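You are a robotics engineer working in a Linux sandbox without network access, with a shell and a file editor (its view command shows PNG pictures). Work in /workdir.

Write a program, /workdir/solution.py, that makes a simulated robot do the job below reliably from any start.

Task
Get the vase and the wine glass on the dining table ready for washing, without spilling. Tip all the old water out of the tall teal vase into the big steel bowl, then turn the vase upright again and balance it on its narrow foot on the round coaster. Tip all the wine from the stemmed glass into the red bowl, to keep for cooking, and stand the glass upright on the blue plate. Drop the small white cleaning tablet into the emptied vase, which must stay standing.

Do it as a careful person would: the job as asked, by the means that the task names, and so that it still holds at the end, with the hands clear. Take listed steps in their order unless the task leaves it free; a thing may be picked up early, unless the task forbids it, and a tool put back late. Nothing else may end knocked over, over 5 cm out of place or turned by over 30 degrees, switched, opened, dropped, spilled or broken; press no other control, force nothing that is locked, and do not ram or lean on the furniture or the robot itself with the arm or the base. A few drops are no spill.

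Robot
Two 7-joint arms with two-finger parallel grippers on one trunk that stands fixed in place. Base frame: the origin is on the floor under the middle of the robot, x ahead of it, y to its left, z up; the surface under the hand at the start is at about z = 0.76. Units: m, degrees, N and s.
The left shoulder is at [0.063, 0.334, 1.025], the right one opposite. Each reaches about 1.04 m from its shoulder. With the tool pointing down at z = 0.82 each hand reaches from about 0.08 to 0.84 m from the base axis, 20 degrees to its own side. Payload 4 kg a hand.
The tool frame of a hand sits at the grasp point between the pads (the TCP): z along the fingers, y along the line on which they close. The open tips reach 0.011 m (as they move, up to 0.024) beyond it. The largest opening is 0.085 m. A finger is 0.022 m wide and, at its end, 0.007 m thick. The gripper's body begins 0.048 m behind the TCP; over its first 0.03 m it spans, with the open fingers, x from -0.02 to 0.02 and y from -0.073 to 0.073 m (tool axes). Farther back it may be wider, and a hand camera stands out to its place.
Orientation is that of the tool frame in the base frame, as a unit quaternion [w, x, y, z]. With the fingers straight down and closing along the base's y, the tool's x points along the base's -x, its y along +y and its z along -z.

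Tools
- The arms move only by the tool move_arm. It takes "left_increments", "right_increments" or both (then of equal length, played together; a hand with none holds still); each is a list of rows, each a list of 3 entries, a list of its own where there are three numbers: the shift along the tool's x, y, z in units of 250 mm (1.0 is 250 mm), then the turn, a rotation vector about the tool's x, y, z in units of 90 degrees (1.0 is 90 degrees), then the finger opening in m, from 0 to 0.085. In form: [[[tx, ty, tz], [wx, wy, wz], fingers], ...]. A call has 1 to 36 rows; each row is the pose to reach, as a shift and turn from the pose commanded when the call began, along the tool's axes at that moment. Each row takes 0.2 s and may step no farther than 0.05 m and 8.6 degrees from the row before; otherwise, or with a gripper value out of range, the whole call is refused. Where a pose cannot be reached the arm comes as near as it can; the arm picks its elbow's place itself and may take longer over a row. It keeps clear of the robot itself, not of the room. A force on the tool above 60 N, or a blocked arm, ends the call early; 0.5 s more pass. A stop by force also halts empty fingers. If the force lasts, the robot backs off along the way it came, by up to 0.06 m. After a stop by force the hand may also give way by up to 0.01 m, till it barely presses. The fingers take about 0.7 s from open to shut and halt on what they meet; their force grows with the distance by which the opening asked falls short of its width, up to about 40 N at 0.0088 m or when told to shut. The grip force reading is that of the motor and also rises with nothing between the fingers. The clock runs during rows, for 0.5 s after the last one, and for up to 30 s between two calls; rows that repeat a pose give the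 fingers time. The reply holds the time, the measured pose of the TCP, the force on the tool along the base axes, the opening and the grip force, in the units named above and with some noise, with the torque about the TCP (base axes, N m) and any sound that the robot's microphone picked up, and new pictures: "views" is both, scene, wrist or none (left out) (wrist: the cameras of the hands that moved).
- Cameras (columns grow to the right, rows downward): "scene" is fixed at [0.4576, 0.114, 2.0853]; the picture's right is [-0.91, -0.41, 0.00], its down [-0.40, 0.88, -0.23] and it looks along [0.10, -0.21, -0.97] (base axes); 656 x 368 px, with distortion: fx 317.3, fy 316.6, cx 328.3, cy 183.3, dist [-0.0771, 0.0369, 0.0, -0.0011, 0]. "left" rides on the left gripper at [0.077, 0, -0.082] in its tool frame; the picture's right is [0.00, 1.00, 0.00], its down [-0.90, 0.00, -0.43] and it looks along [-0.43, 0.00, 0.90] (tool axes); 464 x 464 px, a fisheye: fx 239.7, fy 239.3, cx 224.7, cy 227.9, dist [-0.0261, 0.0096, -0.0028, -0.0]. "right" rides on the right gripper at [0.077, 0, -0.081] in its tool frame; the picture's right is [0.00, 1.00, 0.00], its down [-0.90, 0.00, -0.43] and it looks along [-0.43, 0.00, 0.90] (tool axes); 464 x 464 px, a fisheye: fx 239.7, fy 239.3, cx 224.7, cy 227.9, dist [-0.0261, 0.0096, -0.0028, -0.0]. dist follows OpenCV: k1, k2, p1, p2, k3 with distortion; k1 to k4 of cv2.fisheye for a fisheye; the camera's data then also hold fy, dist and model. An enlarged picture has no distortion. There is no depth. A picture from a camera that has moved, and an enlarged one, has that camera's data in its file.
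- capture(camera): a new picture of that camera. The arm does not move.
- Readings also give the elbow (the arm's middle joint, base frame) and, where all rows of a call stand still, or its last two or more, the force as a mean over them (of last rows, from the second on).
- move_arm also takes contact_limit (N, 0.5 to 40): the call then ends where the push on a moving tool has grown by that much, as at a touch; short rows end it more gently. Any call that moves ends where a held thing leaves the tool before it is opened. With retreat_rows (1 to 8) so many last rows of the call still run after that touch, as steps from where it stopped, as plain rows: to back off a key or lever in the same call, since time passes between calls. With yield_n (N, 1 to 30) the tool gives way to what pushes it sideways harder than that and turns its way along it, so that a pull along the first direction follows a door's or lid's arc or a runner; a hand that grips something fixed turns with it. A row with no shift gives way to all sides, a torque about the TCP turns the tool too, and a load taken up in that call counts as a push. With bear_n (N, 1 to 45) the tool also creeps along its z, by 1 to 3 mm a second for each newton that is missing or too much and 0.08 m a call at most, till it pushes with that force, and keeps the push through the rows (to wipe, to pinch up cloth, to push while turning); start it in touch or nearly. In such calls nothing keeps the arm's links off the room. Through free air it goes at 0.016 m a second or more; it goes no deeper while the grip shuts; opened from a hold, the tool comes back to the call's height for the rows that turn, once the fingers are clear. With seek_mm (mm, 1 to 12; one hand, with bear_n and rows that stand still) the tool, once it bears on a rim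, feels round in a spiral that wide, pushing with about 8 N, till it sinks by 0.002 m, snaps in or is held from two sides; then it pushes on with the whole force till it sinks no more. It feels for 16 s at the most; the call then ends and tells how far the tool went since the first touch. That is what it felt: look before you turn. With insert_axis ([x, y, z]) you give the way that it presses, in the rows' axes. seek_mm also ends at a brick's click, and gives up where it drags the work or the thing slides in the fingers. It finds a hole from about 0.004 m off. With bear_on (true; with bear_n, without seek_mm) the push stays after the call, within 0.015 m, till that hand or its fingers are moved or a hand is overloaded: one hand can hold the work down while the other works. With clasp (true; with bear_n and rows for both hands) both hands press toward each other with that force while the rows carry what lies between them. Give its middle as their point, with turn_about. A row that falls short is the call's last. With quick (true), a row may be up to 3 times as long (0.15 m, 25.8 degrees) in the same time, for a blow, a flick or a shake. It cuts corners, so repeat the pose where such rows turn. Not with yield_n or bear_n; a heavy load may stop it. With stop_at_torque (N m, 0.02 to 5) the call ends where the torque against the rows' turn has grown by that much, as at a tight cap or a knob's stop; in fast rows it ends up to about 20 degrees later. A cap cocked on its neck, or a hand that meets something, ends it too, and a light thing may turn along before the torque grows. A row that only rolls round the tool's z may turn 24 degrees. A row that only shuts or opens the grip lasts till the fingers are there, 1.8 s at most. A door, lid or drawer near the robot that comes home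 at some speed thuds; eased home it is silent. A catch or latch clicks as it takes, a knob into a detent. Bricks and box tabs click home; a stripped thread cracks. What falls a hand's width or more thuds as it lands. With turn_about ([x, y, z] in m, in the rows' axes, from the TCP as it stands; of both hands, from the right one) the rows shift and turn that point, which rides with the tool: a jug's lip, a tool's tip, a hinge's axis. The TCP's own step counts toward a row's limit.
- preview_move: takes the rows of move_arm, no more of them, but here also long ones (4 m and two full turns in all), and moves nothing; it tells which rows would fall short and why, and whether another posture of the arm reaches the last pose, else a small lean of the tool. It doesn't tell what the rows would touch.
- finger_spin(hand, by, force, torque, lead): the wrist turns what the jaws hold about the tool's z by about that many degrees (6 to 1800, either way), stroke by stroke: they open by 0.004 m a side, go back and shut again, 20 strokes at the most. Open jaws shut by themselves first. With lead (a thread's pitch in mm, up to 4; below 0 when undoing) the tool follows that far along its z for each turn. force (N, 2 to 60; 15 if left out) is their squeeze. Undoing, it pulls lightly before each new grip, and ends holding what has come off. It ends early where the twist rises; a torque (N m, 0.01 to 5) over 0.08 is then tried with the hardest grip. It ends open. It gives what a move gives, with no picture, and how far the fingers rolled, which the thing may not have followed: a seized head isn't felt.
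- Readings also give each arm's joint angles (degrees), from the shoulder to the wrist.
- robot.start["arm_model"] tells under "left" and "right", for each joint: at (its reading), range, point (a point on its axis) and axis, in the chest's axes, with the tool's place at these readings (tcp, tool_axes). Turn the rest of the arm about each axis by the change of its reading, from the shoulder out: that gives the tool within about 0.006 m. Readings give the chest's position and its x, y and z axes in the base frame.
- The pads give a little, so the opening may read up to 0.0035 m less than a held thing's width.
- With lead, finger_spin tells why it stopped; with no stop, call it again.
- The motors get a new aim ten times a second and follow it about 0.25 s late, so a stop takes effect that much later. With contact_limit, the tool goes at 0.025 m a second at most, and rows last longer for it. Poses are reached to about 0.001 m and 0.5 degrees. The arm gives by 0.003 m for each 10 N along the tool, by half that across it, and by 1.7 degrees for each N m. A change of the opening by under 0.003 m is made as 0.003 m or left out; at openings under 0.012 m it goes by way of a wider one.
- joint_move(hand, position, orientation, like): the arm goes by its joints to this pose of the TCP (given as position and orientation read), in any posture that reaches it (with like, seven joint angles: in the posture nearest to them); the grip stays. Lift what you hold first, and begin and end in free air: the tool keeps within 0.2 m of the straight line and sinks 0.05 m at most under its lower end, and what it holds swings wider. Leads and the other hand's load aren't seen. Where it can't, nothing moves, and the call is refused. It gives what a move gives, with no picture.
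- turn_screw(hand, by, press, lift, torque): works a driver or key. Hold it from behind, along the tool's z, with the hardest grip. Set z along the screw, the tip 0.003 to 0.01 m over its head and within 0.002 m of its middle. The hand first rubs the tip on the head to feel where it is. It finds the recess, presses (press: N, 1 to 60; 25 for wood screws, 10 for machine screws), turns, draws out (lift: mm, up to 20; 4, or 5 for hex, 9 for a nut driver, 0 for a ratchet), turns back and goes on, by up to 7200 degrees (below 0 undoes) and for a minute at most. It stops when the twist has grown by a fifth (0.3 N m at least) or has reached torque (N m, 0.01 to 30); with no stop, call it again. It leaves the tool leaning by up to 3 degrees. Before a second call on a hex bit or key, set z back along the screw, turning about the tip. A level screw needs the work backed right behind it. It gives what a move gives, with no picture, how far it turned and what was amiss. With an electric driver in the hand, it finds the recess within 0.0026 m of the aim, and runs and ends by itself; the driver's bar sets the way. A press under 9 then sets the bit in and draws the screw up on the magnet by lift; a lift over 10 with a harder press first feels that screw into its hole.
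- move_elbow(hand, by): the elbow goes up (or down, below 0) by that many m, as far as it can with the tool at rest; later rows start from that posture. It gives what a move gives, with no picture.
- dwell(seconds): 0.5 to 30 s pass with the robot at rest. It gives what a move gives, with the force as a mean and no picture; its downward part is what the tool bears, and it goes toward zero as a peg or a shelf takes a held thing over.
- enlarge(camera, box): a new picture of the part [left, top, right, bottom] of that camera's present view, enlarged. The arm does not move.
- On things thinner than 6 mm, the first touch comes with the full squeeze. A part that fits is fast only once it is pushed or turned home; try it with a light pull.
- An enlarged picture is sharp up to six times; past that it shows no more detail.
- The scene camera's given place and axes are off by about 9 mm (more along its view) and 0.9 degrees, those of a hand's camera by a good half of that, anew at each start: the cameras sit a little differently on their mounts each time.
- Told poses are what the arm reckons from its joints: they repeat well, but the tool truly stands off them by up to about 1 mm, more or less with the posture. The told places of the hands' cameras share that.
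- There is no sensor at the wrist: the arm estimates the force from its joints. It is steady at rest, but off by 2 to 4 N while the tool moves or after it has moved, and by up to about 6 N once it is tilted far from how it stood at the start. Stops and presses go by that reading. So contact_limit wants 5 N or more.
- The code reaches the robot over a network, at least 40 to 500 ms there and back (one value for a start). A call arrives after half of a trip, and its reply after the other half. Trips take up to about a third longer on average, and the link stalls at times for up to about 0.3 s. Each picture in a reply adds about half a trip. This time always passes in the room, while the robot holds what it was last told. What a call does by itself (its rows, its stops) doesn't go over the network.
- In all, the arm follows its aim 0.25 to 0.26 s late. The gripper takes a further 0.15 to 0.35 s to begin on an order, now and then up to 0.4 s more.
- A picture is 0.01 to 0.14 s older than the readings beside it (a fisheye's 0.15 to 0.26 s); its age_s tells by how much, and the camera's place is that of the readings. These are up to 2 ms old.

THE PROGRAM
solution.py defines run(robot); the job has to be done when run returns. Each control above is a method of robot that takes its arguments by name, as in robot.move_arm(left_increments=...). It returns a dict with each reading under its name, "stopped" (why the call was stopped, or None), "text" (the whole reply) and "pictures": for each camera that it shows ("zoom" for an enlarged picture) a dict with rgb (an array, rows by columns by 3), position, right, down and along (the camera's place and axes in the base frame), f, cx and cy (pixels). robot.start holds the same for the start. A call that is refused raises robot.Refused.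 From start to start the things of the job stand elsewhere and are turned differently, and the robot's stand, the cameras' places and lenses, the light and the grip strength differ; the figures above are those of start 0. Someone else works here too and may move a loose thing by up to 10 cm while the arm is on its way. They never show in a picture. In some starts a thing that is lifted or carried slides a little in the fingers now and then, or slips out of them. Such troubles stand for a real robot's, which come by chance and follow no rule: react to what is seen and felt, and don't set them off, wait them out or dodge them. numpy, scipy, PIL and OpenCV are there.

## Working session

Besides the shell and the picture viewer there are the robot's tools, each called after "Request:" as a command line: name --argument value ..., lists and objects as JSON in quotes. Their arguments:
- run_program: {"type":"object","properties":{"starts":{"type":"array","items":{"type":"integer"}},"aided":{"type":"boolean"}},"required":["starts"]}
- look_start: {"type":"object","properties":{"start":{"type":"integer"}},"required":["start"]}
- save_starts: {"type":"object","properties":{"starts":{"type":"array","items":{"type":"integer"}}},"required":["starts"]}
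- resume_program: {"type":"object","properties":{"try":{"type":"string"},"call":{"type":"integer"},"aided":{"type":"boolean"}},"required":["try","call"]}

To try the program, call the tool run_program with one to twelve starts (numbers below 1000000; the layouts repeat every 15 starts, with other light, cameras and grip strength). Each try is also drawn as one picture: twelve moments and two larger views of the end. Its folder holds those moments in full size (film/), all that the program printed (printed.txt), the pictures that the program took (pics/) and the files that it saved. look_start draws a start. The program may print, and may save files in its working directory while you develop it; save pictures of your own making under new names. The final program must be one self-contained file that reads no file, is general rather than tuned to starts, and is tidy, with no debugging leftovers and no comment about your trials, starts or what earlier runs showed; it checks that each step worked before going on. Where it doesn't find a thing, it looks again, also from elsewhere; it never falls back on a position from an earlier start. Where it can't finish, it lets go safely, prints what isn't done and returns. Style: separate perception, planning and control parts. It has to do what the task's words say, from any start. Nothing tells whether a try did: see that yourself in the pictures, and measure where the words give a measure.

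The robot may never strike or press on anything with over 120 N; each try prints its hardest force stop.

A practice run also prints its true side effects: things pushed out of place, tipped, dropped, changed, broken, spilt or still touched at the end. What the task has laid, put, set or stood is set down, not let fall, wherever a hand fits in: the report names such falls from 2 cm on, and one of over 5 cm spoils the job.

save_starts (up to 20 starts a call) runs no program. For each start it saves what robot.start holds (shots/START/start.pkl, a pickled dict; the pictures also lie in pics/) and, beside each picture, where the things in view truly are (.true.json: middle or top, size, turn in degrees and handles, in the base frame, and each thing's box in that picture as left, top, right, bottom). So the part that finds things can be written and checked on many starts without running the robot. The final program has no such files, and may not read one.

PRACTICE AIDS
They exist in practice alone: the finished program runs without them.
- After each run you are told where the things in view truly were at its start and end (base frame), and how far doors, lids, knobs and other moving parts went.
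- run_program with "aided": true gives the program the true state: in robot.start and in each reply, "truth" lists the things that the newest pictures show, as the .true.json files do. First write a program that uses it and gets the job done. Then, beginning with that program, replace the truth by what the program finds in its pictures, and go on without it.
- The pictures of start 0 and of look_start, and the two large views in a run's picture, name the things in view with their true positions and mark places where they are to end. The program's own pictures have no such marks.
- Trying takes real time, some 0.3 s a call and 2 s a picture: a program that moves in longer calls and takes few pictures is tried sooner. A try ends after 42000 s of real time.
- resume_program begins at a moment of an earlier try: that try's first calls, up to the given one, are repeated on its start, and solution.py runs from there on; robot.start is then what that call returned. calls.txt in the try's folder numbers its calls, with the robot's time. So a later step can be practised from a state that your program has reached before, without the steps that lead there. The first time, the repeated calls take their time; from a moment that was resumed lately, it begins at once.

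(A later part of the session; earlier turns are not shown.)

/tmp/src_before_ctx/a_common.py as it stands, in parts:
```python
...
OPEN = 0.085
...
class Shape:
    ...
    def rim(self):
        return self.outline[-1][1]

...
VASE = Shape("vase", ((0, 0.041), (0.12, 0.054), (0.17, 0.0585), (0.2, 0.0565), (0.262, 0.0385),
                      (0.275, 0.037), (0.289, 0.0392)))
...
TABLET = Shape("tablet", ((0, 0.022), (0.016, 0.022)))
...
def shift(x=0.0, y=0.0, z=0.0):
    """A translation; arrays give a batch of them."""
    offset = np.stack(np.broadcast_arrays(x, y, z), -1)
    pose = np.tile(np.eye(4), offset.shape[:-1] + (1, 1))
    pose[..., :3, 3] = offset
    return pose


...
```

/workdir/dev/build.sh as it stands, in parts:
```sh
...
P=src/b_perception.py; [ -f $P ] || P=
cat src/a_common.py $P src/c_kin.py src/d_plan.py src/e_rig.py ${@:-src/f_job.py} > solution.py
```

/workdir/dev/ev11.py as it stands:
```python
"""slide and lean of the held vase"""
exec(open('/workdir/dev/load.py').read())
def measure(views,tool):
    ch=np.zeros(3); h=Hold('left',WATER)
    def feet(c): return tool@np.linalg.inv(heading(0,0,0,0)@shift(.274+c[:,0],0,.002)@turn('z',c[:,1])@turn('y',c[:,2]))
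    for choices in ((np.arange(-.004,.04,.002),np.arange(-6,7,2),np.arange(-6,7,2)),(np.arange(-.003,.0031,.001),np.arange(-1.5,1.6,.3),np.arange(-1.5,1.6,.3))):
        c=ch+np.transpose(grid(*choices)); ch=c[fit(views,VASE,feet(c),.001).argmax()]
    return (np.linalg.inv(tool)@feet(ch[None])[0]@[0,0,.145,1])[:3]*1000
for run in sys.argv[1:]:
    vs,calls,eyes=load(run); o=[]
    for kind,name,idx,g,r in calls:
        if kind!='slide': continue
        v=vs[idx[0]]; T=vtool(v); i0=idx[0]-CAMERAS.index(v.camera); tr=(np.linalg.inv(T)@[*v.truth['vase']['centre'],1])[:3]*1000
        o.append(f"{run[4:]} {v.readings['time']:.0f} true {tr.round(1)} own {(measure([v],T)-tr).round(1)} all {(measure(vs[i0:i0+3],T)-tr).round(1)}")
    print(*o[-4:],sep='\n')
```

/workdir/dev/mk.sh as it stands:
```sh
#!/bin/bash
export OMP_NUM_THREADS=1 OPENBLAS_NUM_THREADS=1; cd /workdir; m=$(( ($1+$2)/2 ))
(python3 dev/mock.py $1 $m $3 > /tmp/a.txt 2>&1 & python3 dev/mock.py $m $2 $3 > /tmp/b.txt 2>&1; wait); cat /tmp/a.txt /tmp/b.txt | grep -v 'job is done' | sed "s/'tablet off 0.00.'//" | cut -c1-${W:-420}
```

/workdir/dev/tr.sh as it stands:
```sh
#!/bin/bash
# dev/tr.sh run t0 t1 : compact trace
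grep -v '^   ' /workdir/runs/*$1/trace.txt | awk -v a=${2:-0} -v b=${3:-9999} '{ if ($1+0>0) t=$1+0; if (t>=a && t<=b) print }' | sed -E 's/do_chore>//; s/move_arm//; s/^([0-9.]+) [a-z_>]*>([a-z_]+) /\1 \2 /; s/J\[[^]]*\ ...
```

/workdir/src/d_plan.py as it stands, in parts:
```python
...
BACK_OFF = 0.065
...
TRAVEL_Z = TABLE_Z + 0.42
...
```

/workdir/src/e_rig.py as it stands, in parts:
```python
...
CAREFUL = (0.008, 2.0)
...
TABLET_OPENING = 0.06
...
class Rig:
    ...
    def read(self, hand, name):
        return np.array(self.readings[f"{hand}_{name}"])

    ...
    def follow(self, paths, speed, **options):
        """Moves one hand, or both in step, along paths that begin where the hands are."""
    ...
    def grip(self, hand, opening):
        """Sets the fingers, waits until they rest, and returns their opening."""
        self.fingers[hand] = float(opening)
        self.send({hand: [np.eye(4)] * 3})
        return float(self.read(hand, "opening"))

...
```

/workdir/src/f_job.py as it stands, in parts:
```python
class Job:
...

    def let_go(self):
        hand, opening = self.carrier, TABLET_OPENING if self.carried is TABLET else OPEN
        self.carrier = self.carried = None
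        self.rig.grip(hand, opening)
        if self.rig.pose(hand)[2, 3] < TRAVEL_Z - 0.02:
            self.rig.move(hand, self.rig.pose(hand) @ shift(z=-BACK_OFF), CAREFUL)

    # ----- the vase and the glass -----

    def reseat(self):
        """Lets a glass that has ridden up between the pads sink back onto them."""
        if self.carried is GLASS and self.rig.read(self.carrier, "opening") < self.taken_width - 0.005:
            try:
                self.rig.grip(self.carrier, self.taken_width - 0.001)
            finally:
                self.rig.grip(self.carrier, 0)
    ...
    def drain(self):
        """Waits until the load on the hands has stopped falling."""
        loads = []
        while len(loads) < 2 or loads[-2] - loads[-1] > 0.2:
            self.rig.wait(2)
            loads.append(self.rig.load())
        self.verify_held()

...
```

```bash
cd /workdir && python3 - <<'E'
p='src/f_job.py'; s=open(p).read()
old=s[s.index('    def let_go(self):'):s.index('    # ----- the vase and the glass')]
new='''    def let_go(self):
        """Opens the fingers and backs off; from the vase, which may lean on one of them, over its rim."""
        hand, shape = self.carrier, self.carried
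        self.carrier = self.carried = None
        self.rig.grip(hand, TABLET_OPENING if shape is TABLET else OPEN)
        pose = self.rig.pose(hand)
        if pose[2, 3] < TRAVEL_Z - 0.02:
            clear = shift(z=0.035 if shape is VASE else 0) @ pose
            self.rig.follow({hand: [pose, clear, clear @ shift(z=-BACK_OFF)]}, CAREFUL)

'''
s=s.replace(old,new)
s=s.replace("loads[-2] - loads[-1] > 0.2","loads[-2] - loads[-1] > 0.25")
open(p,'w').write(s)
E
dev/mk.sh 0 16 0 | cut -c1-40,110-400; dev/build.sh src/f_job.py dev/log.py dev/notruth.py; dev/tr.sh 029_start19 320 375 | cut -c1-150; grep 'find tablet' runs/029_start19/trace.txt | tail -12
```

```text
0 t 389 calls 103 pics 107 cpu 11 vase t 0.021 {} []
1 t 358 calls 98 pics 107 cpu 11 vase ti0.021 {} []
2 t 384 calls 102 pics 107 cpu 11 vase t 0.021 {} []
3 t 359 calls 99 pics 107 cpu 11 vase ti0.021 {} []
4 t 387 calls 102 pics 107 cpu 11 vase t 0.021 {} []
5 t 378 calls 102 pics 107 cpu 11 vase t 0.021 {} []
6 t 420 calls 105 pics 107 cpu 12 vase t 0.021 {} []
7 t 376 calls 101 pics 107 cpu 11 vase t 0.021 {} []
8 t 375 calls 99 pics 107 cpu 11 vase ti0.021 {} []
9 t 367 calls 98 pics 101 cpu 10 vase ti0.021 {} []
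10 t 372 calls 100 pics 107 cpu 11 vase f 0.021 {} []
11 t 417 calls 106 pics 107 cpu 11 vase f 0.021 {} []
12 t 379 calls 101 pics 107 cpu 11 vase f 0.021 {} []
13 t 388 calls 103 pics 107 cpu 11 vase f 0.021 {} []
14 t 371 calls 100 pics 107 cpu 11 vase f 0.021 {} []
15 t 392 calls 103 pics 107 cpu 11 vase f 0.021 {} []
320.8 travel joint_move right [ 0.42 -0.49 1.29] op 0.0853 0.0 F[-0.8 1.6 1.4]
 !! joint_move joint_move was refused: it found no way there; nothing moved
320.8 travel joint_move left [0.42 0.41 1.29] op 0.0601 0.0 F[ 2.4 2.2 -3.3]
324.5 travel joint_move left [0.691 0.453 1.508] op 0.0601 0.1 F[ 3.7 2.4 -5.3]
327.9 travel joint_move left [0.804 0.583 1.498] op 0.0601 0.0 F[ 1.7 3.3 -1.9]
333.8 travel joint_move left [0.588 0.222 1.181] op 0.0601 0.0 F[ 1.8 2.5 -2.3]
338.3 reach left [0.582 0.224 0.866] op 0.0601 0.2 F[ 0 0.3 -0.1]
342.8 close_in left [0.583 0.224 0.816] op 0.0601 0.0 F[ 0.2 -0.4 -0.7]
346.8 close_in left [0.582 0.223 0.866] op 0.0601 0.0 F[ 1.4 1.6 -4 ]
350.0 pick_tablet left [0.582 0.223 0.866] op 0.0601 0.0 F[ 1.5 1.7 -4 ]
353.1 reach left [0.582 0.222 1.181] op 0.0601 0.1 F[ 1 1.5 -2.7]
354.8 travel joint_move left [0.623 0.159 1.058] op 0.0601 0.0 F[-1.1 1.7 -1.2]
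358.7 reach left [0.612 0.165 0.866] op 0.0601 0.2 F[-0.3 -0.7 -1.4]
363.2 close_in left [0.611 0.165 0.816] op 0.0601 0.0 F[0.5 0.8 0 ]
366.9 close_in left [0.612 0.165 0.786] op 0.0601 0.0 F[ 1.3 1.5 -0.7]
369.7 close_in left [0.611 0.164 0.786] op 0.0601 0.0 F[ 1 0.4 -1.3]
372.2 take left [0.611 0.164 0.786] op 0.0252 13.6 F[ 0.8 0.5 -1.5] load 1.30 twist -0.01 | tilt 0 in hand [-1 -0 19.]
374.1 take left [0.611 0.164 0.806] op 0.0252 14.1 F[ 0.1 1.2 -2.7] load 2.40 twist 0.19 | tilt 0 in hand [-0 -0 18.]
   find tablet [72, 73, 74] [0.583 0.225 0.76 ] err [ 0.9 -0.4  0. ]
   find tablet [75, 76, 77] [0.583 0.225 0.76 ] err [ 0.9 -0.4  0. ]
   find tablet [78, 79, 80] [0.583 0.225 0.76 ] err [ 0.9 -0.4  0. ]
   find tablet [81, 82, 83] [0.583 0.225 0.76 ] err [ 0.9 -0.4  0. ]
   find tablet [85, 86, 87] [0.583 0.225 0.76 ] err [ 0.9 -0.4  0. ]
   find tablet [88, 89, 90] [0.583 0.225 0.76 ] err [ 0.9 -0.4  0. ]
   find tablet [91, 92, 93] [0.611 0.165 0.76 ] err [-0.8 -0.2  0. ]
   find tablet [94, 95, 96] [0.611 0.165 0.76 ] err [-0.8 -0.2  0. ]
   find tablet [97, 98, 99] [0.611 0.165 0.76 ] err [-0.8 -0.2  0. ]
   find tablet [100, 101, 102] [0.611 0.165 0.76 ] err [-0.8 -0.2  0. ]
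   find tablet [103, 104, 105] [0.611 0.165 0.76 ] err [-0.8 -0.2  0. ]
   find tablet [106, 107, 108] [0.611 0.165 0.76 ] err [-0.8 -0.2  0. ]
```

Request:
run_program --starts '[22,19,23,24,26,28,29,30]' --aided true

```text
start 22: the program ran to its end; ended at 436 s after 209 calls; force stops 0; side effects: none; picture: runs/030_start22/film.png
truly, at the start (base frame, m): tall vase middle [0.497, 0.257, 0.905], turned 140.0 degrees; steel mixing bowl middle [0.742, -0.134, 0.822], turned -87.0 degrees; coaster middle [0.409, -0.091, 0.763], turned -107.0 degrees; wine glass middle [0.466, -0.219, 0.855], turned -151.0 degrees; popcorn bowl middle [0.762, -0.451, 0.806], turned -92.0 degrees; waffle plate middle [0.442, -0.421, 0.773], turned -103.0 degrees; dishwasher tablet middle [0.645, 0.185, 0.768], turned 160.0 degrees
truly, at the end (base frame, m): tall vase middle [0.405, -0.097, 0.912], turned -144.0 degrees; steel mixing bowl middle [0.742, -0.134, 0.822], turned -87.0 degrees; coaster middle [0.41, -0.091, 0.763], turned -107.0 degrees; wine glass middle [0.441, -0.418, 0.86], turned -173.0 degrees; popcorn bowl middle [0.762, -0.451, 0.806], turned -92.0 degrees; waffle plate middle [0.442, -0.421, 0.773], turned -103.0 degrees; dishwasher tablet middle [0.408, -0.098, 0.783], turned 169.0 degrees
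tablet seen to land True 0.65
The job is done.

start 19: the program ran to its end; ended at 476 s after 240 calls; force stops 0; side effects: none; picture: runs/030_start19/film.png
truly, at the start (base frame, m): tall vase middle [0.522, 0.041, 0.905], turned -135.0 degrees; steel mixing bowl middle [0.781, -0.153, 0.822], turned 89.0 degrees; coaster middle [0.526, -0.12, 0.763], turned 73.0 degrees; wine glass middle [0.547, -0.284, 0.855], turned 169.0 degrees; popcorn bowl middle [0.726, -0.508, 0.806], turned -102.0 degrees; waffle plate middle [0.45, -0.507, 0.773], turned 13.0 degrees; dishwasher tablet middle [0.582, 0.225, 0.768], turned 140.0 degrees
truly, at the end (base frame, m): tall vase middle [0.524, -0.118, 0.912], turned -170.0 degrees; steel mixing bowl middle [0.781, -0.153, 0.822], turned 89.0 degrees; coaster middle [0.526, -0.12, 0.763], turned 73.0 degrees; wine glass middle [0.451, -0.506, 0.86], turned 143.0 degrees; popcorn bowl middle [0.726, -0.508, 0.806], turned -102.0 degrees; waffle plate middle [0.45, -0.507, 0.773], turned 13.0 degrees; dishwasher tablet middle [0.543, -0.121, 0.783], turned 176.0 degrees
TRUTH MOVED vase [0.533, -0.126, 0.914] -> [0.541, -0.132, 0.912] tilt 1 at 174.8
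tablet seen to land True 0.7
The job is done.

start 23: the program ran to its end; ended at 419 s after 223 calls; force stops 0; side effects: none; picture: runs/030_start23/film.png
truly, at the start (base frame, m): tall vase middle [0.682, 0.105, 0.905], turned 41.0 degrees; steel mixing bowl middle [0.763, -0.149, 0.822], turned 89.0 degrees; coaster middle [0.512, 0.052, 0.763], turned -8.0 degrees; wine glass middle [0.411, -0.321, 0.855], turned -32.0 degrees; popcorn bowl middle [0.727, -0.428, 0.806], turned 89.0 degrees; waffle plate middle [0.504, -0.542, 0.773], turned -3.0 degrees; dishwasher tablet middle [0.467, 0.154, 0.768], turned -49.0 degrees
truly, at the end (base frame, m): tall vase middle [0.509, 0.057, 0.912], turned -34.0 degrees; steel mixing bowl middle [0.763, -0.149, 0.822], turned 89.0 degrees; coaster middle [0.512, 0.052, 0.763], turned -8.0 degrees; wine glass middle [0.504, -0.537, 0.86], turned -49.0 degrees; popcorn bowl middle [0.727, -0.428, 0.806], turned 89.0 degrees; waffle plate middle [0.504, -0.542, 0.773], turned -3.0 degrees; dishwasher tablet middle [0.5, 0.048, 0.783], turned 106.0 degrees
tablet seen to land True 0.69
The job is done.

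start 24: the program ran to its end; ended at 358 s after 192 calls; force stops 0; side effects: none; picture: runs/030_start24/film.png
truly, at the start (base frame, m): tall vase middle [0.682, 0.224, 0.905], turned 26.0 degrees; steel mixing bowl middle [0.737, -0.073, 0.822], turned 89.0 degrees; coaster middle [0.399, -0.022, 0.763], turned 16.0 degrees; wine glass middle [0.481, -0.225, 0.855], turned 47.0 degrees; popcorn bowl middle [0.738, -0.34, 0.806], turned -5.0 degrees; waffle plate middle [0.401, -0.471, 0.773], turned -7.0 degrees; dishwasher tablet middle [0.452, 0.256, 0.768], turned 47.0 degrees
truly, at the end (base frame, m): tall vase middle [0.398, -0.028, 0.912], turned 82.0 degrees; steel mixing bowl middle [0.737, -0.073, 0.822], turned 89.0 degrees; coaster middle [0.399, -0.022, 0.763], turned 16.0 degrees; wine glass middle [0.4, -0.468, 0.86], turned 16.0 degrees; popcorn bowl middle [0.738, -0.34, 0.806], turned -5.0 degrees; waffle plate middle [0.401, -0.471, 0.773], turned -7.0 degrees; dishwasher tablet middle [0.399, -0.029, 0.783], turned 5.0 degrees
tablet seen to land True 0.72
The job is done.

start 26: the program ran to its end; ended at 862 s after 519 calls; force stops 1, the hardest at 63 N; side effects: none; picture: runs/030_start26/film.png
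truly, at the start (base frame, m): tall vase middle [0.451, 0.038, 0.905], turned 125.0 degrees; steel mixing bowl middle [0.797, -0.027, 0.822], turned 86.0 degrees; coaster middle [0.672, -0.252, 0.763], turned 100.0 degrees; wine glass middle [0.467, -0.264, 0.855], turned 168.0 degrees; popcorn bowl middle [0.725, -0.495, 0.806], turned 94.0 degrees; waffle plate middle [0.432, -0.516, 0.773], turned -104.0 degrees; dishwasher tablet middle [0.817, 0.236, 0.768], turned 177.0 degrees
truly, at the end (base frame, m): tall vase middle [0.67, -0.254, 0.912], turned -176.0 degrees; steel mixing bowl middle [0.797, -0.027, 0.822], turned 86.0 degrees; coaster middle [0.672, -0.252, 0.763], turned 100.0 degrees; wine glass middle [0.429, -0.513, 0.86], turned 138.0 degrees; popcorn bowl middle [0.725, -0.495, 0.806], turned 94.0 degrees; waffle plate middle [0.432, -0.516, 0.773], turned -104.0 degrees
A step did not work: stopped in row 30 (left hand): the force on the tool passed its limit at 63 N (the readings are from after the stop); the commanded pose is now the measured one
TRUTH MOVED vase [0.527, -0.019, 0.907] -> [0.534, -0.02, 0.906] tilt 1 at 244.0
TRUTH MOVED wine glass [0.467, -0.265, 0.855] -> [0.464, -0.27, 0.857] tilt 4 at 305.2
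TRUTH MOVED wine glass [0.463, -0.273, 0.858] -> [0.466, -0.262, 0.855] tilt 0 at 360.1
TRUTH MOVED vase [0.673, -0.26, 0.914] -> [0.676, -0.267, 0.912] tilt 0 at 373.5
TRUTH MOVED wine glass [0.466, -0.264, 0.856] -> [0.466, -0.274, 0.858] tilt 7 at 426.8
A step did not work: the coaster has been moved
TRUTH MOVED wine glass [0.466, -0.274, 0.858] -> [0.469, -0.306, 0.86] tilt 25 at 430.6
A step did not work: the wine glass has been moved
TRUTH MOVED wine glass [0.468, -0.306, 0.86] -> [0.468, -0.292, 0.86] tilt 17 at 437.4
TRUTH MOVED vase [0.478, -0.211, 0.928] -> [0.478, -0.2, 0.923] tilt 1 at 442.8
TRUTH MOVED wine glass [0.468, -0.292, 0.86] -> [0.467, -0.284, 0.86] tilt 12 at 442.8
TRUTH MOVED vase [0.478, -0.2, 0.923] -> [0.474, -0.191, 0.905] tilt 0 at 447.3
TRUTH MOVED wine glass [0.462, -0.279, 0.857] -> [0.464, -0.273, 0.855] tilt 0 at 490.2
TRUTH MOVED wine glass [0.463, -0.277, 0.856] -> [0.461, -0.288, 0.859] tilt 9 at 564.6
TRUTH MOVED wine glass [0.462, -0.28, 0.857] -> [0.464, -0.274, 0.855] tilt 0 at 613.0
tablet seen to land True 0.76
The job is done.

start 28: the program ran to its end; ended at 440 s after 256 calls; force stops 0; side effects: none; picture: runs/030_start28/film.png
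truly, at the start (base frame, m): tall vase middle [0.459, 0.176, 0.905], turned -175.0 degrees; steel mixing bowl middle [0.761, 0.036, 0.822], turned 79.0 degrees; coaster middle [0.456, -0.07, 0.763], turned -120.0 degrees; wine glass middle [0.489, -0.236, 0.855], turned -122.0 degrees; popcorn bowl middle [0.803, -0.314, 0.806], turned -175.0 degrees; waffle plate middle [0.547, -0.451, 0.773], turned -172.0 degrees; dishwasher tablet middle [0.636, 0.269, 0.768], turned 40.0 degrees
truly, at the end (base frame, m): tall vase middle [0.457, -0.072, 0.912], turned 52.0 degrees; steel mixing bowl middle [0.761, 0.036, 0.822], turned 79.0 degrees; coaster middle [0.456, -0.07, 0.763], turned -120.0 degrees; wine glass middle [0.548, -0.448, 0.86], turned -140.0 degrees; popcorn bowl middle [0.803, -0.314, 0.806], turned -175.0 degrees; waffle plate middle [0.547, -0.451, 0.773], turned -172.0 degrees; dishwasher tablet middle [0.463, -0.073, 0.783], turned -15.0 degrees
TRUTH MOVED vase [0.464, -0.072, 0.915] -> [0.476, -0.074, 0.912] tilt 0 at 158.0
A step did not work: the tablet has been moved
tablet seen to land True 0.79
The job is done.

start 29: the program ran to its end; ended at 459 s after 222 calls; force stops 0; side effects: none; picture: runs/030_start29/film.png
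truly, at the start (base frame, m): tall vase middle [0.635, 0.2, 0.905], turned -34.0 degrees; steel mixing bowl middle [0.747, -0.106, 0.822], turned 91.0 degrees; coaster middle [0.487, -0.113, 0.763], turned 58.0 degrees; wine glass middle [0.494, -0.243, 0.855], turned -105.0 degrees; popcorn bowl middle [0.707, -0.515, 0.806], turned 89.0 degrees; waffle plate middle [0.432, -0.446, 0.773], turned 32.0 degrees; dishwasher tablet middle [0.416, 0.122, 0.768], turned 124.0 degrees
truly, at the end (base frame, m): tall vase middle [0.486, -0.113, 0.912], turned -152.0 degrees; steel mixing bowl middle [0.747, -0.106, 0.822], turned 91.0 degrees; coaster middle [0.487, -0.113, 0.763], turned 58.0 degrees; wine glass middle [0.689, -0.507, 0.863], turned -92.0 degrees; popcorn bowl middle [0.708, -0.517, 0.806], turned 83.0 degrees; waffle plate middle [0.432, -0.446, 0.773], turned 32.0 degrees; dishwasher tablet middle [0.416, 0.122, 0.768], turned 124.0 degrees
MOVED wine glass [0.687, -0.507, 0.863] -> [0.687, -0.514, 0.863] tilt 2 at 312.5
TRUTH MOVED wine glass [0.687, -0.514, 0.863] -> [0.69, -0.507, 0.863] tilt 2 at 315.4
TRUTH MOVED wine glass [0.687, -0.507, 0.863] -> [0.686, -0.514, 0.863] tilt 2 at 325.7
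TRUTH MOVED wine glass [0.686, -0.514, 0.863] -> [0.687, -0.507, 0.863] tilt 2 at 330.4
TRUTH MOVED wine glass [0.691, -0.509, 0.863] -> [0.686, -0.514, 0.863] tilt 2 at 336.7
TRUTH MOVED wine glass [0.686, -0.514, 0.863] -> [0.685, -0.508, 0.863] tilt 2 at 339.6
TRUTH MOVED wine glass [0.685, -0.508, 0.863] -> [0.69, -0.514, 0.863] tilt 2 at 342.2
TRUTH MOVED wine glass [0.69, -0.514, 0.863] -> [0.691, -0.508, 0.863] tilt 2 at 349.8
TRUTH MOVED wine glass [0.691, -0.508, 0.863] -> [0.685, -0.513, 0.863] tilt 2 at 353.6
TRUTH MOVED wine glass [0.69, -0.507, 0.863] -> [0.69, -0.515, 0.863] tilt 2 at 361.8
A step did not work: found no wine glass
TRUTH MOVED wine glass [0.691, -0.514, 0.863] -> [0.684, -0.511, 0.863] tilt 2 at 369.6
TRUTH MOVED wine glass [0.684, -0.511, 0.863] -> [0.692, -0.51, 0.863] tilt 2 at 369.6
TRUTH MOVED wine glass [0.692, -0.51, 0.863] -> [0.686, -0.514, 0.863] tilt 2 at 369.6
TRUTH MOVED wine glass [0.691, -0.514, 0.863] -> [0.69, -0.507, 0.863] tilt 2 at 376.5
TRUTH MOVED wine glass [0.69, -0.507, 0.863] -> [0.687, -0.515, 0.863] tilt 2 at 379.4
TRUTH MOVED wine glass [0.685, -0.51, 0.863] -> [0.692, -0.51, 0.863] tilt 2 at 385.4
TRUTH MOVED wine glass [0.69, -0.514, 0.863] -> [0.688, -0.507, 0.863] tilt 2 at 397.8
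TRUTH MOVED wine glass [0.684, -0.511, 0.863] -> [0.692, -0.51, 0.863] tilt 2 at 406.4
TRUTH MOVED wine glass [0.685, -0.513, 0.863] -> [0.69, -0.508, 0.863] tilt 2 at 423.3
TRUTH MOVED wine glass [0.69, -0.508, 0.863] -> [0.688, -0.515, 0.863] tilt 2 at 426.2
TRUTH MOVED wine glass [0.688, -0.515, 0.863] -> [0.691, -0.508, 0.863] tilt 2 at 428.8
TRUTH MOVED wine glass [0.685, -0.508, 0.863] -> [0.692, -0.512, 0.863] tilt 2 at 443.1
TRUTH MOVED wine glass [0.692, -0.512, 0.863] -> [0.686, -0.514, 0.863] tilt 2 at 446.0
TRUTH MOVED wine glass [0.686, -0.514, 0.863] -> [0.686, -0.507, 0.863] tilt 2 at 448.7
A step did not work: found no wine glass
TRUTH MOVED wine glass [0.691, -0.508, 0.863] -> [0.687, -0.514, 0.863] tilt 2 at 456.5
TRUTH MOVED wine glass [0.687, -0.514, 0.863] -> [0.689, -0.507, 0.863] tilt 2 at 456.5
Not done: tipping the wine glass out into the red bowl
Not done: standing the wine glass on the blue plate
Not done: dropping the tablet into the vase

start 30: the program ran to its end; ended at 431 s after 200 calls; force stops 0; side effects: none; picture: runs/030_start30/film.png
truly, at the start (base frame, m): tall vase middle [0.386, 0.092, 0.905], turned 103.0 degrees; steel mixing bowl middle [0.734, -0.052, 0.822], turned -88.0 degrees; coaster middle [0.423, -0.097, 0.763], turned -13.0 degrees; wine glass middle [0.548, -0.253, 0.855], turned 44.0 degrees; popcorn bowl middle [0.779, -0.435, 0.806], turned 179.0 degrees; waffle plate middle [0.525, -0.475, 0.773], turned -161.0 degrees; dishwasher tablet middle [0.443, 0.321, 0.768], turned -73.0 degrees
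truly, at the end (base frame, m): tall vase middle [0.421, -0.096, 0.912], turned 88.0 degrees; steel mixing bowl middle [0.734, -0.052, 0.822], turned -88.0 degrees; coaster middle [0.423, -0.097, 0.763], turned -13.0 degrees; wine glass middle [0.523, -0.471, 0.86], turned 34.0 degrees; popcorn bowl middle [0.779, -0.435, 0.806], turned 179.0 degrees; waffle plate middle [0.525, -0.475, 0.773], turned -161.0 degrees
tablet seen to land True 0.88
The job is done.
```

```bash
cd /workdir; dev/tr.sh 030_start29 225 290 | grep -v '^TRUTH' | cut -c1-220; echo; dev/tr.sh 030_start19 150 180; echo;  dev/tr.sh 030_start28 135 162
```

```text
227.7 close_in right [ 0.474 -0.286 0.874] op 0.0851 0.0 F[ 1.2 0.4 -0.5]
232.3 close_in right [ 0.494 -0.242 0.874] op 0.0851 0.2 F[ 2.2 -0.7 -0.9]
235.3 close_in right [ 0.495 -0.242 0.874] op 0.0851 0.0 F[ 2 -1.3 -0.6]
237.2 take right [ 0.494 -0.242 0.874] op 0.0736 41.2 F[ 1.7 -0.2 0.6] load -0.20 twist -0.02 | tilt 0 in hand [-19 -0 -1.]
239.2 take right [ 0.495 -0.242 0.894] op 0.0736 40.9 F[ 2.1 -0.6 -2.4] load 2.80 twist -0.04 | tilt 0 in hand [-19 0 -1.]
246.6 carry right [ 0.683 -0.471 0.993] op 0.0669 40.8 F[ 2.2 0 -0.5] load -0.50 twist 0.09 | tilt 0 in hand [-12 1 -0.]
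248.1 carry right [ 0.682 -0.47 0.995] op 0.0669 40.0 F[ 2.8 0.5 -0.9] load -0.20 twist 0.08 | tilt 0 in hand [-13 1 0.]
249.7 reseat right [ 0.682 -0.47 0.994] op 0.0733 0.1 F[3 0.7 0.2] load -1.30 twist 0.09 | tilt 5 in hand [-130 33 -9.]
252.0 reseat right [ 0.682 -0.47 0.994] op 0.0 34.4 F[3 0.6 0.2] load -1.30 twist 0.09 | tilt 1 in hand [-131 37 -18.]
255.2 clear_hands dwell load -1.00 twist 0.08 | tilt 1 in hand [-132 39 -15.]
257.3 let_go right [ 0.682 -0.47 0.994] op 0.0851 0.1 F[3.1 0.6 0.3]
260.5 let_go right [ 0.626 -0.502 0.995] op 0.0851 0.1 F[2.6 0.8 1.6]
263.0 reach right [ 0.626 -0.502 1.18 ] op 0.0851 0.1 F[ 1.8 0.6 -0.9]
267.2 travel joint_move right [ 0.419 -0.49 1.29 ] op 0.0851 0.0 F[2.5 0.5 0 ]
275.4 travel joint_move right [ 0.609 -0.512 1.18 ] op 0.0851 0.0 F[1.9 0.8 1.9]
277.1 reach right [ 0.608 -0.513 1.139] op 0.0851 0.0 F[ 2.7 -0.2 0.7]
280.2 close_in right [ 0.608 -0.513 1.139] op 0.0851 0.1 F[ 2.8 -0.2 1.2]
 !! joint_move joint_move was refused: it found no way there; nothing moved
280.2 travel joint_move left [0.42 0.41 1.29] op 0.0851 0.0 F[-1.3 -2.9 -0.7]
 !! joint_move joint_move was refused: it found no way there; nothing moved
280.2 travel joint_move left [0.42 0.41 1.29] op 0.0851 0.0 F[-1.3 -2.9 -0.7]
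285.6 travel joint_move left [0.496 0.221 1.398] op 0.0851 0.1 F[-2.7 -4.2 -1.3]
288.5 travel joint_move left [0.51 0.139 1.546] op 0.0851 0.0 F[-3.1 -5.1 -0.3]
 !! joint_move joint_move was refused: it found no way there; nothing moved
288.5 travel joint_move left [0.51 0.139 1.546] op 0.0851 0.0 F[-3.1 -5.1 -0.3]

152.4 carry right [ 0.677 -0.041 1.194] op 0.077 22.3 F[-2.2 1.6 -6.6] load 9.20 twist 0.65 | tilt 3 in hand [-134 -3 8.]
157.6 carry right [ 0.527 -0.122 1.142] op 0.077 23.0 F[-2 1.4 -5.5] load 8.10 twist -0.04 | tilt 3 in hand [-138 -0 6.]
159.2 carry right [ 0.526 -0.121 1.141] op 0.077 22.8 F[-1.8 1.8 -6.3] load 8.70 twist -0.14 | tilt 3 in hand [-138 -1 7.]
163.7 lower right [ 0.528 -0.121 1.072] op 0.077 23.1 F[-0.9 0.3 -3.1] load 5.60 twist -0.14 | tilt 3 in hand [-137 -1 7.]
 !! stopped in row 15 (right hand): the force on the tool changed by as much as was asked
168.8 set_down right [ 0.527 -0.122 1.051] op 0.077 22.6 F[-0.3 0.2 0.7] load 1.90 twist 0.20 | tilt 4 in hand [-137 -1 7.]
 !! stopped in row 5 (right hand): the force on the tool changed by as much as was asked
170.4 set_down right [ 0.528 -0.122 1.051] op 0.077 22.6 F[0.1 0.3 2.1] load 0.60 twist 0.12 | tilt 3 in hand [-137 -1 6.]
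 !! stopped in row 5 (right hand): the force on the tool changed by as much as was asked
172.1 set_down right [ 0.527 -0.122 1.051] op 0.077 22.6 F[0.4 0.4 1.5] load 1.00 twist -0.02 | tilt 3 in hand [-137 -1 6.]
TRUTH MOVED vase [0.533, -0.126, 0.914] -> [0.541, -0.132, 0.912] tilt 1 at 174.8
174.8 let_go right [ 0.527 -0.123 1.05 ] op 0.0853 0.0 F[-1.1 0.8 5.7]
178.7 let_go right [ 0.473 -0.084 1.086] op 0.0853 0.1 F[0.6 0.5 3.1]

135.2 park left [0.42 0.41 1.29] op 0.0848 0.0 F[ 0.4 -2.1 2.5] load 2.60 twist -0.26 | tilt 1 in hand [-131 -2 -5.]
141.7 carry right [0.571 0.1 1.185] op 0.0769 26.1 F[-2.6 1.6 -5.5] load 3.20 twist -0.19 | tilt 2 in hand [-131 -2 -3.]
146.3 carry right [ 0.46 -0.072 1.143] op 0.0769 26.0 F[-2.1 0.4 -3 ] load 0.30 twist 0.13 | tilt 4 in hand [-137 -2 5.]
147.7 carry right [ 0.458 -0.071 1.143] op 0.0769 25.6 F[-1.3 0.3 -3 ] load 0.40 twist 0.18 | tilt 4 in hand [-137 -2 4.]
151.6 lower right [ 0.459 -0.072 1.074] op 0.0769 26.0 F[-2.2 -0.9 -1.9] load -0.70 twist 0.14 | tilt 5 in hand [-137 -2 5.]
 !! stopped in row 16 (right hand): the force on the tool changed by as much as was asked
156.4 set_down right [ 0.459 -0.072 1.052] op 0.0769 25.5 F[-1.5 0.8 0.9] load -3.60 twist 0.21 | tilt 4 in hand [-137 -2 4.]
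TRUTH MOVED vase [0.464, -0.072, 0.915] -> [0.476, -0.074, 0.912] tilt 0 at 158.0
158.0 let_go right [ 0.458 -0.071 1.052] op 0.0853 0.0 F[-1.7 1 5.7]
161.9 let_go right [ 0.398 -0.049 1.087] op 0.0853 0.0 F[-0.6 -0.5 5.3]
```

```bash
cd /workdir && dev/tr.sh 030_start26 55 310 | grep -v 'no way there' | cut -c1-190
```

```text
55.7 close_in right [0.454 0.039 1.034] op 0.0853 0.0 F[ 0.2 -3.1 2.2]
57.3 take right [0.453 0.038 1.035] op 0.0764 20.6 F[ 0.6 -3.6 3.1] load -3.40 twist -0.01 | tilt 0 in hand [-130 0 -1.]
59.1 take right [0.454 0.039 1.053] op 0.0764 20.2 F[-0.3 -3 -8 ] load 7.60 twist 0.15 | tilt 0 in hand [-130 0 -1.]
67.5 carry right [0.472 0.034 1.13 ] op 0.0764 21.2 F[ 0 -2.3 -8.9] load 8.50 twist 0.32 | tilt 2 in hand [-130 1 3.]
68.9 carry right [0.471 0.034 1.13 ] op 0.0764 20.9 F[-1.5 -1.3 -8.2] load 7.80 twist 0.40 | tilt 2 in hand [-130 1 3.]
72.3 tip_out_with_help left [0.421 0.41 1.29 ] op 0.0 16.6 F[ 1.5 -1.7 0.4] load 7.80 twist 0.40 | tilt 2 in hand [-130 1 3.]
72.3 travel joint_move left [0.421 0.41 1.29 ] op 0.0 16.6 F[ 1.5 -1.7 0.4] load 7.80 twist 0.40 | tilt 2 in hand [-130 1 3.]
78.2 travel joint_move left [0.777 0.603 1.361] op 0.0 17.0 F[ 2.7 -1.7 1 ] load 6.10 twist 0.24 | tilt 2 in hand [-130 1 3.]
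78.2 travel joint_move left [0.777 0.603 1.361] op 0.0 17.0 F[ 2.7 -1.7 1 ] load 6.10 twist 0.24 | tilt 2 in hand [-130 1 3.]
78.2 travel joint_move left [0.777 0.603 1.361] op 0.0 17.0 F[ 2.7 -1.7 1 ] load 6.10 twist 0.24 | tilt 2 in hand [-130 1 3.]
80.5 travel joint_move left [0.836 0.462 1.361] op 0.0 17.0 F[ 1.7 -1.5 3.3] load 4.20 twist 0.27 | tilt 2 in hand [-130 1 3.]
82.6 travel joint_move left [0.82 0.287 1.315] op 0.0 16.5 F[ 2.6 -1.7 3.4] load 5.00 twist 0.23 | tilt 2 in hand [-130 1 3.]
85.9 travel joint_move left [0.572 0.092 1.18 ] op 0.0 16.5 F[ 4.7 -0.4 5.1] load 4.00 twist 0.43 | tilt 2 in hand [-130 1 3.]
90.0 reach left [0.572 0.092 0.9 ] op 0.0 16.2 F[ 2.5 -1.2 5.5] load 3.20 twist 0.33 | tilt 2 in hand [-130 1 3.]
92.2 tip_out_with_help left [0.554 0.015 0.917] op 0.0 16.6 F[3 1.9 4.7] load 4.10 twist 0.32 | tilt 2 in hand [-130 1 3.]
95.0 lay_fingers_on left [0.535 0.02 0.917] op 0.0 16.8 F[ 3.8 -1.1 5.4] load 3.70 twist 0.29 | tilt 2 in hand [-130 1 3.]
96.1 lay_fingers_on dwell load 3.70 twist 0.29 | tilt 2 in hand [-130 1 3.]
97.7 lay_fingers_on left [0.529 0.02 0.916] op 0.0 16.9 F[ 5.5 -1 3.6] load 4.70 twist 0.69 | tilt 2 in hand [-130 -0 3.]
98.8 lay_fingers_on dwell load 4.10 twist 0.67 | tilt 2 in hand [-130 -1 3.]
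102.7 tip_out left [0.531 0.021 0.878] op 0.0 16.5 F[ 8.6 -1.5 0.5] right [0.652 0.001 1.063] op 0.0767 20.8 F[-5.6 -1.4 -3.5] load 3.00 twist 0.44 | tilt 50 in hand [-131 0 2.]
108.6 tip_out left [0.53 0.02 0.928] op 0.0 16.7 F[ 1.6 -0.9 -7.8] right [ 0.733 -0.015 1.01 ] op 0.0767 21.0 F[-0.8 -0.5 -0.1] load 7.90 twist 0.76 | tilt 84 in hand [-130 0 2.]
113.4 tip_out left [0.559 0.015 1.042] op 0.0 16.3 F[-2.9 0.8 -3.6] right [ 0.772 -0.022 0.988] op 0.0767 21.1 F[ 1.5 -2.9 2.7] load 0.90 twist 0.67 | tilt 121 in hand [-130 -1 1.]
116.0 drain dwell load 0.10 twist 0.69 | tilt 121 in hand [-130 -1 2.]
118.6 drain dwell load -0.00 twist 0.69 | tilt 121 in hand [-130 -1 2.]
126.1 tip_out left [0.529 0.02 0.916] op 0.0 16.6 F[ 2 -1.3 2.8] right [0.471 0.033 1.131] op 0.0767 21.4 F[ 0.3 -3.5 -6.2] load 3.40 twist 0.31 | tilt 1 in hand [-131 -3 0.]
128.5 tip_out_with_help left [0.573 0.093 0.9 ] op 0.0 16.7 F[ 2.1 -2.2 4.3] load 2.20 twist 0.34 | tilt 1 in hand [-130 -3 0.]
131.5 reach left [0.571 0.093 1.181] op 0.0 16.3 F[ 2.1 -0.3 2.9] load 3.20 twist 0.22 | tilt 1 in hand [-130 -3 0.]
136.2 travel joint_move left [0.53 0.397 1.222] op 0.0 16.5 F[ 2 -2.3 1.9] load 5.80 twist 0.17 | tilt 1 in hand [-130 -3 0.]
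140.9 travel joint_move left [0.42 0.409 1.29 ] op 0.0 16.3 F[ 2.2 -1.8 1.6] load 5.60 twist 0.27 | tilt 1 in hand [-130 -3 1.]
143.1 park left [0.42 0.41 1.289] op 0.0853 0.0 F[ 1.2 -1.7 0.5] load 6.80 twist 0.27 | tilt 1 in hand [-130 -3 1.]
149.4 carry right [ 0.727 -0.057 1.194] op 0.0767 20.5 F[ 0.1 -2.7 -6 ] load 5.60 twist 0.19 | tilt 2 in hand [-131 -3 3.]
154.6 carry right [ 0.674 -0.253 1.14 ] op 0.0767 20.5 F[ 1.1 -1.1 -7 ] load 7.00 twist -0.06 | tilt 2 in hand [-131 -2 4.]
156.0 carry right [ 0.674 -0.253 1.142] op 0.0767 20.7 F[-1.8 -1.8 -7.6] load 7.60 twist -0.21 | tilt 2 in hand [-131 -2 4.]
160.1 lower right [ 0.673 -0.253 1.067] op 0.0767 20.9 F[ 0.8 -2.9 -5.5] load 5.60 twist -0.05 | tilt 2 in hand [-131 -2 4.]
 !! stopped in row 16 (right hand): the force on the tool changed by as much as was asked
164.9 set_down right [ 0.674 -0.253 1.044] op 0.0767 21.0 F[ 1 -3.6 -1.2] load 1.20 twist -0.30 | tilt 2 in hand [-131 -2 4.]
166.9 let_go right [ 0.674 -0.253 1.044] op 0.0853 0.1 F[ 0.6 -3.4 1.1]
170.8 let_go right [ 0.623 -0.211 1.079] op 0.0853 0.1 F[ 1.6 -2 -0.5]
172.6 reach right [ 0.623 -0.212 1.18 ] op 0.0853 0.1 F[ 2.2 -2.7 0.9]
185.7 travel joint_move right [ 0.42 -0.49 1.29] op 0.0853 0.0 F[ 0.7 -0.3 1.6]
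192.9 travel joint_move left [ 0.653 -0.177 1.179] op 0.0853 0.0 F[2.8 0.4 4.1]
194.6 reach left [ 0.653 -0.176 1.127] op 0.0853 0.1 F[ 2.5 -0.9 4.3]
199.9 close_in left [ 0.653 -0.177 1.041] op 0.0853 0.0 F[ 2.2 -0.7 5.2]
203.3 close_in left [ 0.666 -0.21 1.042] op 0.0853 0.0 F[2.3 1 3.6]
207.2 close_in left [ 0.682 -0.257 1.04 ] op 0.0853 0.0 F[ 2.4 -0.3 3.1]
209.7 close_in left [ 0.683 -0.257 1.041] op 0.0853 0.1 F[ 2.7 -1.5 3 ]
211.3 take left [ 0.683 -0.257 1.041] op 0.0764 21.2 F[ 2.7 -1.6 3.1] load -3.60 twist 0.10 | tilt 0 in hand [-129 -1 -1.]
213.8 take left [ 0.682 -0.258 1.06 ] op 0.0764 20.9 F[ 2.9 -1 -8.4] load 8.00 twist 0.08 | tilt 3 in hand [-130 -0 8.]
 !! stopped in row 30 (left hand): the force on the tool passed its limit at 63 N (the readings are from after the stop)
221.6 carry left [ 0.483 -0.176 1.204] op 0.0837 20.7 F[ 2.5 1.6 -3.4] load 3.50 twist 0.13 | tilt 8 in hand [-114 4 1.]
223.2 clear_hands dwell load 3.80 twist 0.11 | tilt 8 in hand [-115 4 1.]
228.1 carry left [ 0.557 -0.12 1.258] op 0.0788 20.3 F[ 4.1 -1.8 -5.7] load 6.60 twist -0.02 | tilt 5 in hand [-123 -1 -19.]
233.5 carry left [ 0.522 -0.019 1.132] op 0.0764 21.0 F[ 2.6 -2.4 -5 ] load 4.10 twist -0.17 | tilt 3 in hand [-129 -0 4.]
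234.9 carry left [ 0.522 -0.019 1.133] op 0.0764 20.7 F[ 1.8 -2.2 -7.7] load 6.80 twist -0.11 | tilt 3 in hand [-129 0 5.]
238.1 lower left [ 0.522 -0.02 1.058] op 0.0764 20.9 F[ 2.4 -2.2 -4.3] load 3.40 twist 0.03 | tilt 4 in hand [-129 -0 4.]
 !! stopped in row 16 (left hand): the force on the tool changed by as much as was asked
242.0 set_down left [ 0.522 -0.02 1.036] op 0.0764 20.9 F[ 2.4 -2.7 -0.6] load -0.40 twist -0.18 | tilt 4 in hand [-129 -0 4.]
TRUTH MOVED vase [0.527, -0.019, 0.907] -> [0.534, -0.02, 0.906] tilt 1 at 244.0
244.0 let_go left [ 0.522 -0.02 1.036] op 0.0853 0.1 F[ 2.1 -1.9 2.3]
247.8 let_go left [ 0.458 -0.031 1.071] op 0.0853 0.1 F[ 5.1 -2.3 1.6]
250.6 reach left [ 0.458 -0.031 1.179] op 0.0853 0.0 F[ 2.4 -1 1.5]
257.4 travel joint_move left [0.552 0.011 1.531] op 0.0853 0.0 F[ 2.7 -0.6 4.3]
264.1 travel joint_move left [0.42 0.41 1.29] op 0.0853 0.0 F[ 2.7 -2.7 0.1]
270.8 travel joint_move left [0.521 0.063 1.179] op 0.0853 0.1 F[2.1 0 3.5]
272.4 reach left [0.522 0.064 1.119] op 0.0853 0.0 F[ 1.9 -0.7 5.4]
277.8 close_in left [0.521 0.064 1.034] op 0.0853 0.1 F[ 1.4 -0.6 4.1]
281.2 close_in left [0.528 0.029 1.034] op 0.0853 0.1 F[1.3 0.4 3.6]
285.1 close_in left [ 0.536 -0.019 1.034] op 0.0853 0.2 F[ 2.2 -0.9 3.5]
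287.5 close_in left [ 0.536 -0.019 1.034] op 0.0853 0.0 F[ 2.3 -1.1 3.5]
289.4 take left [ 0.537 -0.019 1.034] op 0.0764 21.0 F[ 3 -1.3 3.4] load -4.60 twist -0.30 | tilt 0 in hand [-129 -0 -1.]
291.2 take left [ 0.536 -0.02 1.054] op 0.0764 20.8 F[ 1.7 -1 -6.5] load 5.30 twist 0.14 | tilt 1 in hand [-130 -1 -1.]
299.6 carry left [ 0.48 -0.186 1.141] op 0.0764 21.0 F[ 2.1 -0.9 -4.7] load 2.60 twist 0.08 | tilt 1 in hand [-129 -0 -2.]
301.0 carry left [ 0.479 -0.186 1.141] op 0.0764 20.9 F[ 2.7 -0.8 -4 ] load 1.90 twist 0.10 | tilt 1 in hand [-129 -1 -3.]
TRUTH MOVED wine glass [0.467, -0.265, 0.855] -> [0.464, -0.27, 0.857] tilt 4 at 305.2
305.2 lower left [ 0.479 -0.185 1.066] op 0.0764 20.1 F[ 1.1 -0.9 -4.2] load 2.30 twist -0.07 | tilt 1 in hand [-129 -0 -3.]
 !! stopped in row 21 (left hand): the force on the tool changed by as much as was asked
```

```bash
cd /workdir
awk '/^[0-9]/{t=$1} /find coaster/{print t,$0}' runs/030_start26/trace.txt | cut -c1-150 | head -50; grep -h 'find coaster' runs/0{25,28,29,30}*/trace.txt | wc -l
```

```text
13.5    find coaster [0, 1, 2, 3, 4, 5, 6, 7] [ 0.669 -0.252  0.76 ] err [-3.  -0.5  0. ]
40.5    find coaster [8, 9, 10] [ 0.669 -0.252  0.76 ] err [-3.  -0.5  0. ]
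45.8    find coaster [11, 12, 13] [ 0.669 -0.252  0.76 ] err [-3.  -0.5  0. ]
49.2    find coaster [14, 15, 16] [ 0.669 -0.252  0.76 ] err [-3.  -0.5  0. ]
53.2    find coaster [17, 18, 19] [ 0.669 -0.252  0.76 ] err [-3.  -0.5  0. ]
59.1    find coaster [20, 21, 22] [ 0.669 -0.252  0.76 ] err [-3.  -0.5  0. ]
68.9    find coaster [23, 24, 25] [ 0.669 -0.252  0.76 ] err [-3.  -0.5  0. ]
85.9    find coaster [26, 27, 28] [ 0.672 -0.252  0.76 ] err [-0.1  0.1  0. ]
92.2    find coaster [29, 30, 31] [ 0.672 -0.252  0.76 ] err [-0.1  0.1  0. ]
102.7    find coaster [32, 33, 34] None 
143.1    find coaster [35, 36, 37] [ 0.672 -0.252  0.76 ] err [-0.1  0.1  0. ]
156.0    find coaster [38, 39, 40] [ 0.672 -0.252  0.76 ] err [-0.1  0.1  0. ]
160.1    find coaster [41, 42, 43] [ 0.672 -0.252  0.76 ] err [-0.1  0.1  0. ]
185.7    find coaster [44, 45, 46] [ 0.479 -0.184  0.76 ] err [-192.9   68.3    0. ]
194.6    find coaster [47, 48, 49] [ 0.479 -0.184  0.76 ] err [-192.9   68.3    0. ]
199.9    find coaster [50, 51, 52] [ 0.479 -0.184  0.76 ] err [-192.9   68.3    0. ]
203.3    find coaster [53, 54, 55] [ 0.479 -0.184  0.76 ] err [-192.9   68.3    0. ]
207.2    find coaster [56, 57, 58] [ 0.479 -0.184  0.76 ] err [-192.9   68.3    0. ]
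213.8    find coaster [59, 60, 61] [ 0.479 -0.184  0.76 ] err [-192.9   68.3    0. ]
264.1    find coaster [62, 63, 64] [ 0.479 -0.184  0.76 ] err [-192.9   68.3    0. ]
272.4    find coaster [65, 66, 67] [ 0.479 -0.184  0.76 ] err [-192.9   68.3    0. ]
277.8    find coaster [68, 69, 70] [ 0.479 -0.184  0.76 ] err [-192.9   68.3    0. ]
281.2    find coaster [71, 72, 73] [ 0.479 -0.184  0.76 ] err [-192.9   68.3    0. ]
285.1    find coaster [74, 75, 76] [ 0.479 -0.184  0.76 ] err [-192.9   68.3    0. ]
291.2    find coaster [77, 78, 79] [ 0.479 -0.184  0.76 ] err [-192.9   68.3    0. ]
301.0    find coaster [80, 81, 82] [ 0.479 -0.184  0.76 ] err [-192.9   68.3    0. ]
305.2    find coaster [83, 84, 85] None 
324.2    find coaster [86, 87, 88] [ 0.669 -0.253  0.76 ] err [-2.6 -0.9  0. ]
332.9    find coaster [89, 90, 91] [ 0.669 -0.253  0.76 ] err [-2.6 -0.9  0. ]
338.5    find coaster [92, 93, 94] [ 0.669 -0.253  0.76 ] err [-2.6 -0.9  0. ]
341.9    find coaster [95, 96, 97] [ 0.669 -0.253  0.76 ] err [-2.6 -0.9  0. ]
345.9    find coaster [98, 99, 100] [ 0.669 -0.253  0.76 ] err [-2.6 -0.9  0. ]
351.7    find coaster [101, 102, 103] [ 0.669 -0.253  0.76 ] err [-2.6 -0.9  0. ]
361.5    find coaster [104, 105, 106] [ 0.669 -0.253  0.76 ] err [-2.6 -0.9  0. ]
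365.7    find coaster [107, 108, 109] None 
384.1    find coaster [110, 111, 112] [ 0.477 -0.181  0.76 ] err [-195.4   70.9    0. ]
393.2    find coaster [113, 114, 115] [ 0.477 -0.181  0.76 ] err [-195.4   70.9    0. ]
398.6    find coaster [116, 117, 118] [ 0.477 -0.181  0.76 ] err [-195.4   70.9    0. ]
402.0    find coaster [119, 120, 121] [ 0.477 -0.181  0.76 ] err [-195.4   70.9    0. ]
405.9    find coaster [122, 123, 124] [ 0.477 -0.181  0.76 ] err [-195.4   70.9    0. ]
412.5    find coaster [125, 126, 127] [ 0.477 -0.181  0.76 ] err [-195.4   70.9    0. ]
422.6    find coaster [128, 129, 130] [ 0.476 -0.187  0.76 ] err [-196.    64.5    0. ]
426.8    find coaster [131, 132, 133] [ 0.477 -0.211  0.76 ] err [-195.3   41.1    0. ]
426.8    find coaster [134, 135, 136] [ 0.477 -0.211  0.76 ] err [-195.3   41.1    0. ]
430.6    find coaster [137, 138, 139] None 
430.6    find coaster [140, 141, 142] None 
434.0    find coaster [143, 144, 145] None 
453.7    find coaster [146, 147, 148] [ 0.669 -0.254  0.76 ] err [-3.  -1.5  0. ]
462.5    find coaster [149, 150, 151] [ 0.669 -0.254  0.76 ] err [-3.  -1.5  0. ]
468.2    find coaster [152, 153, 154] [ 0.669 -0.254  0.76 ] err [-3.  -1.5  0. ]
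380
```

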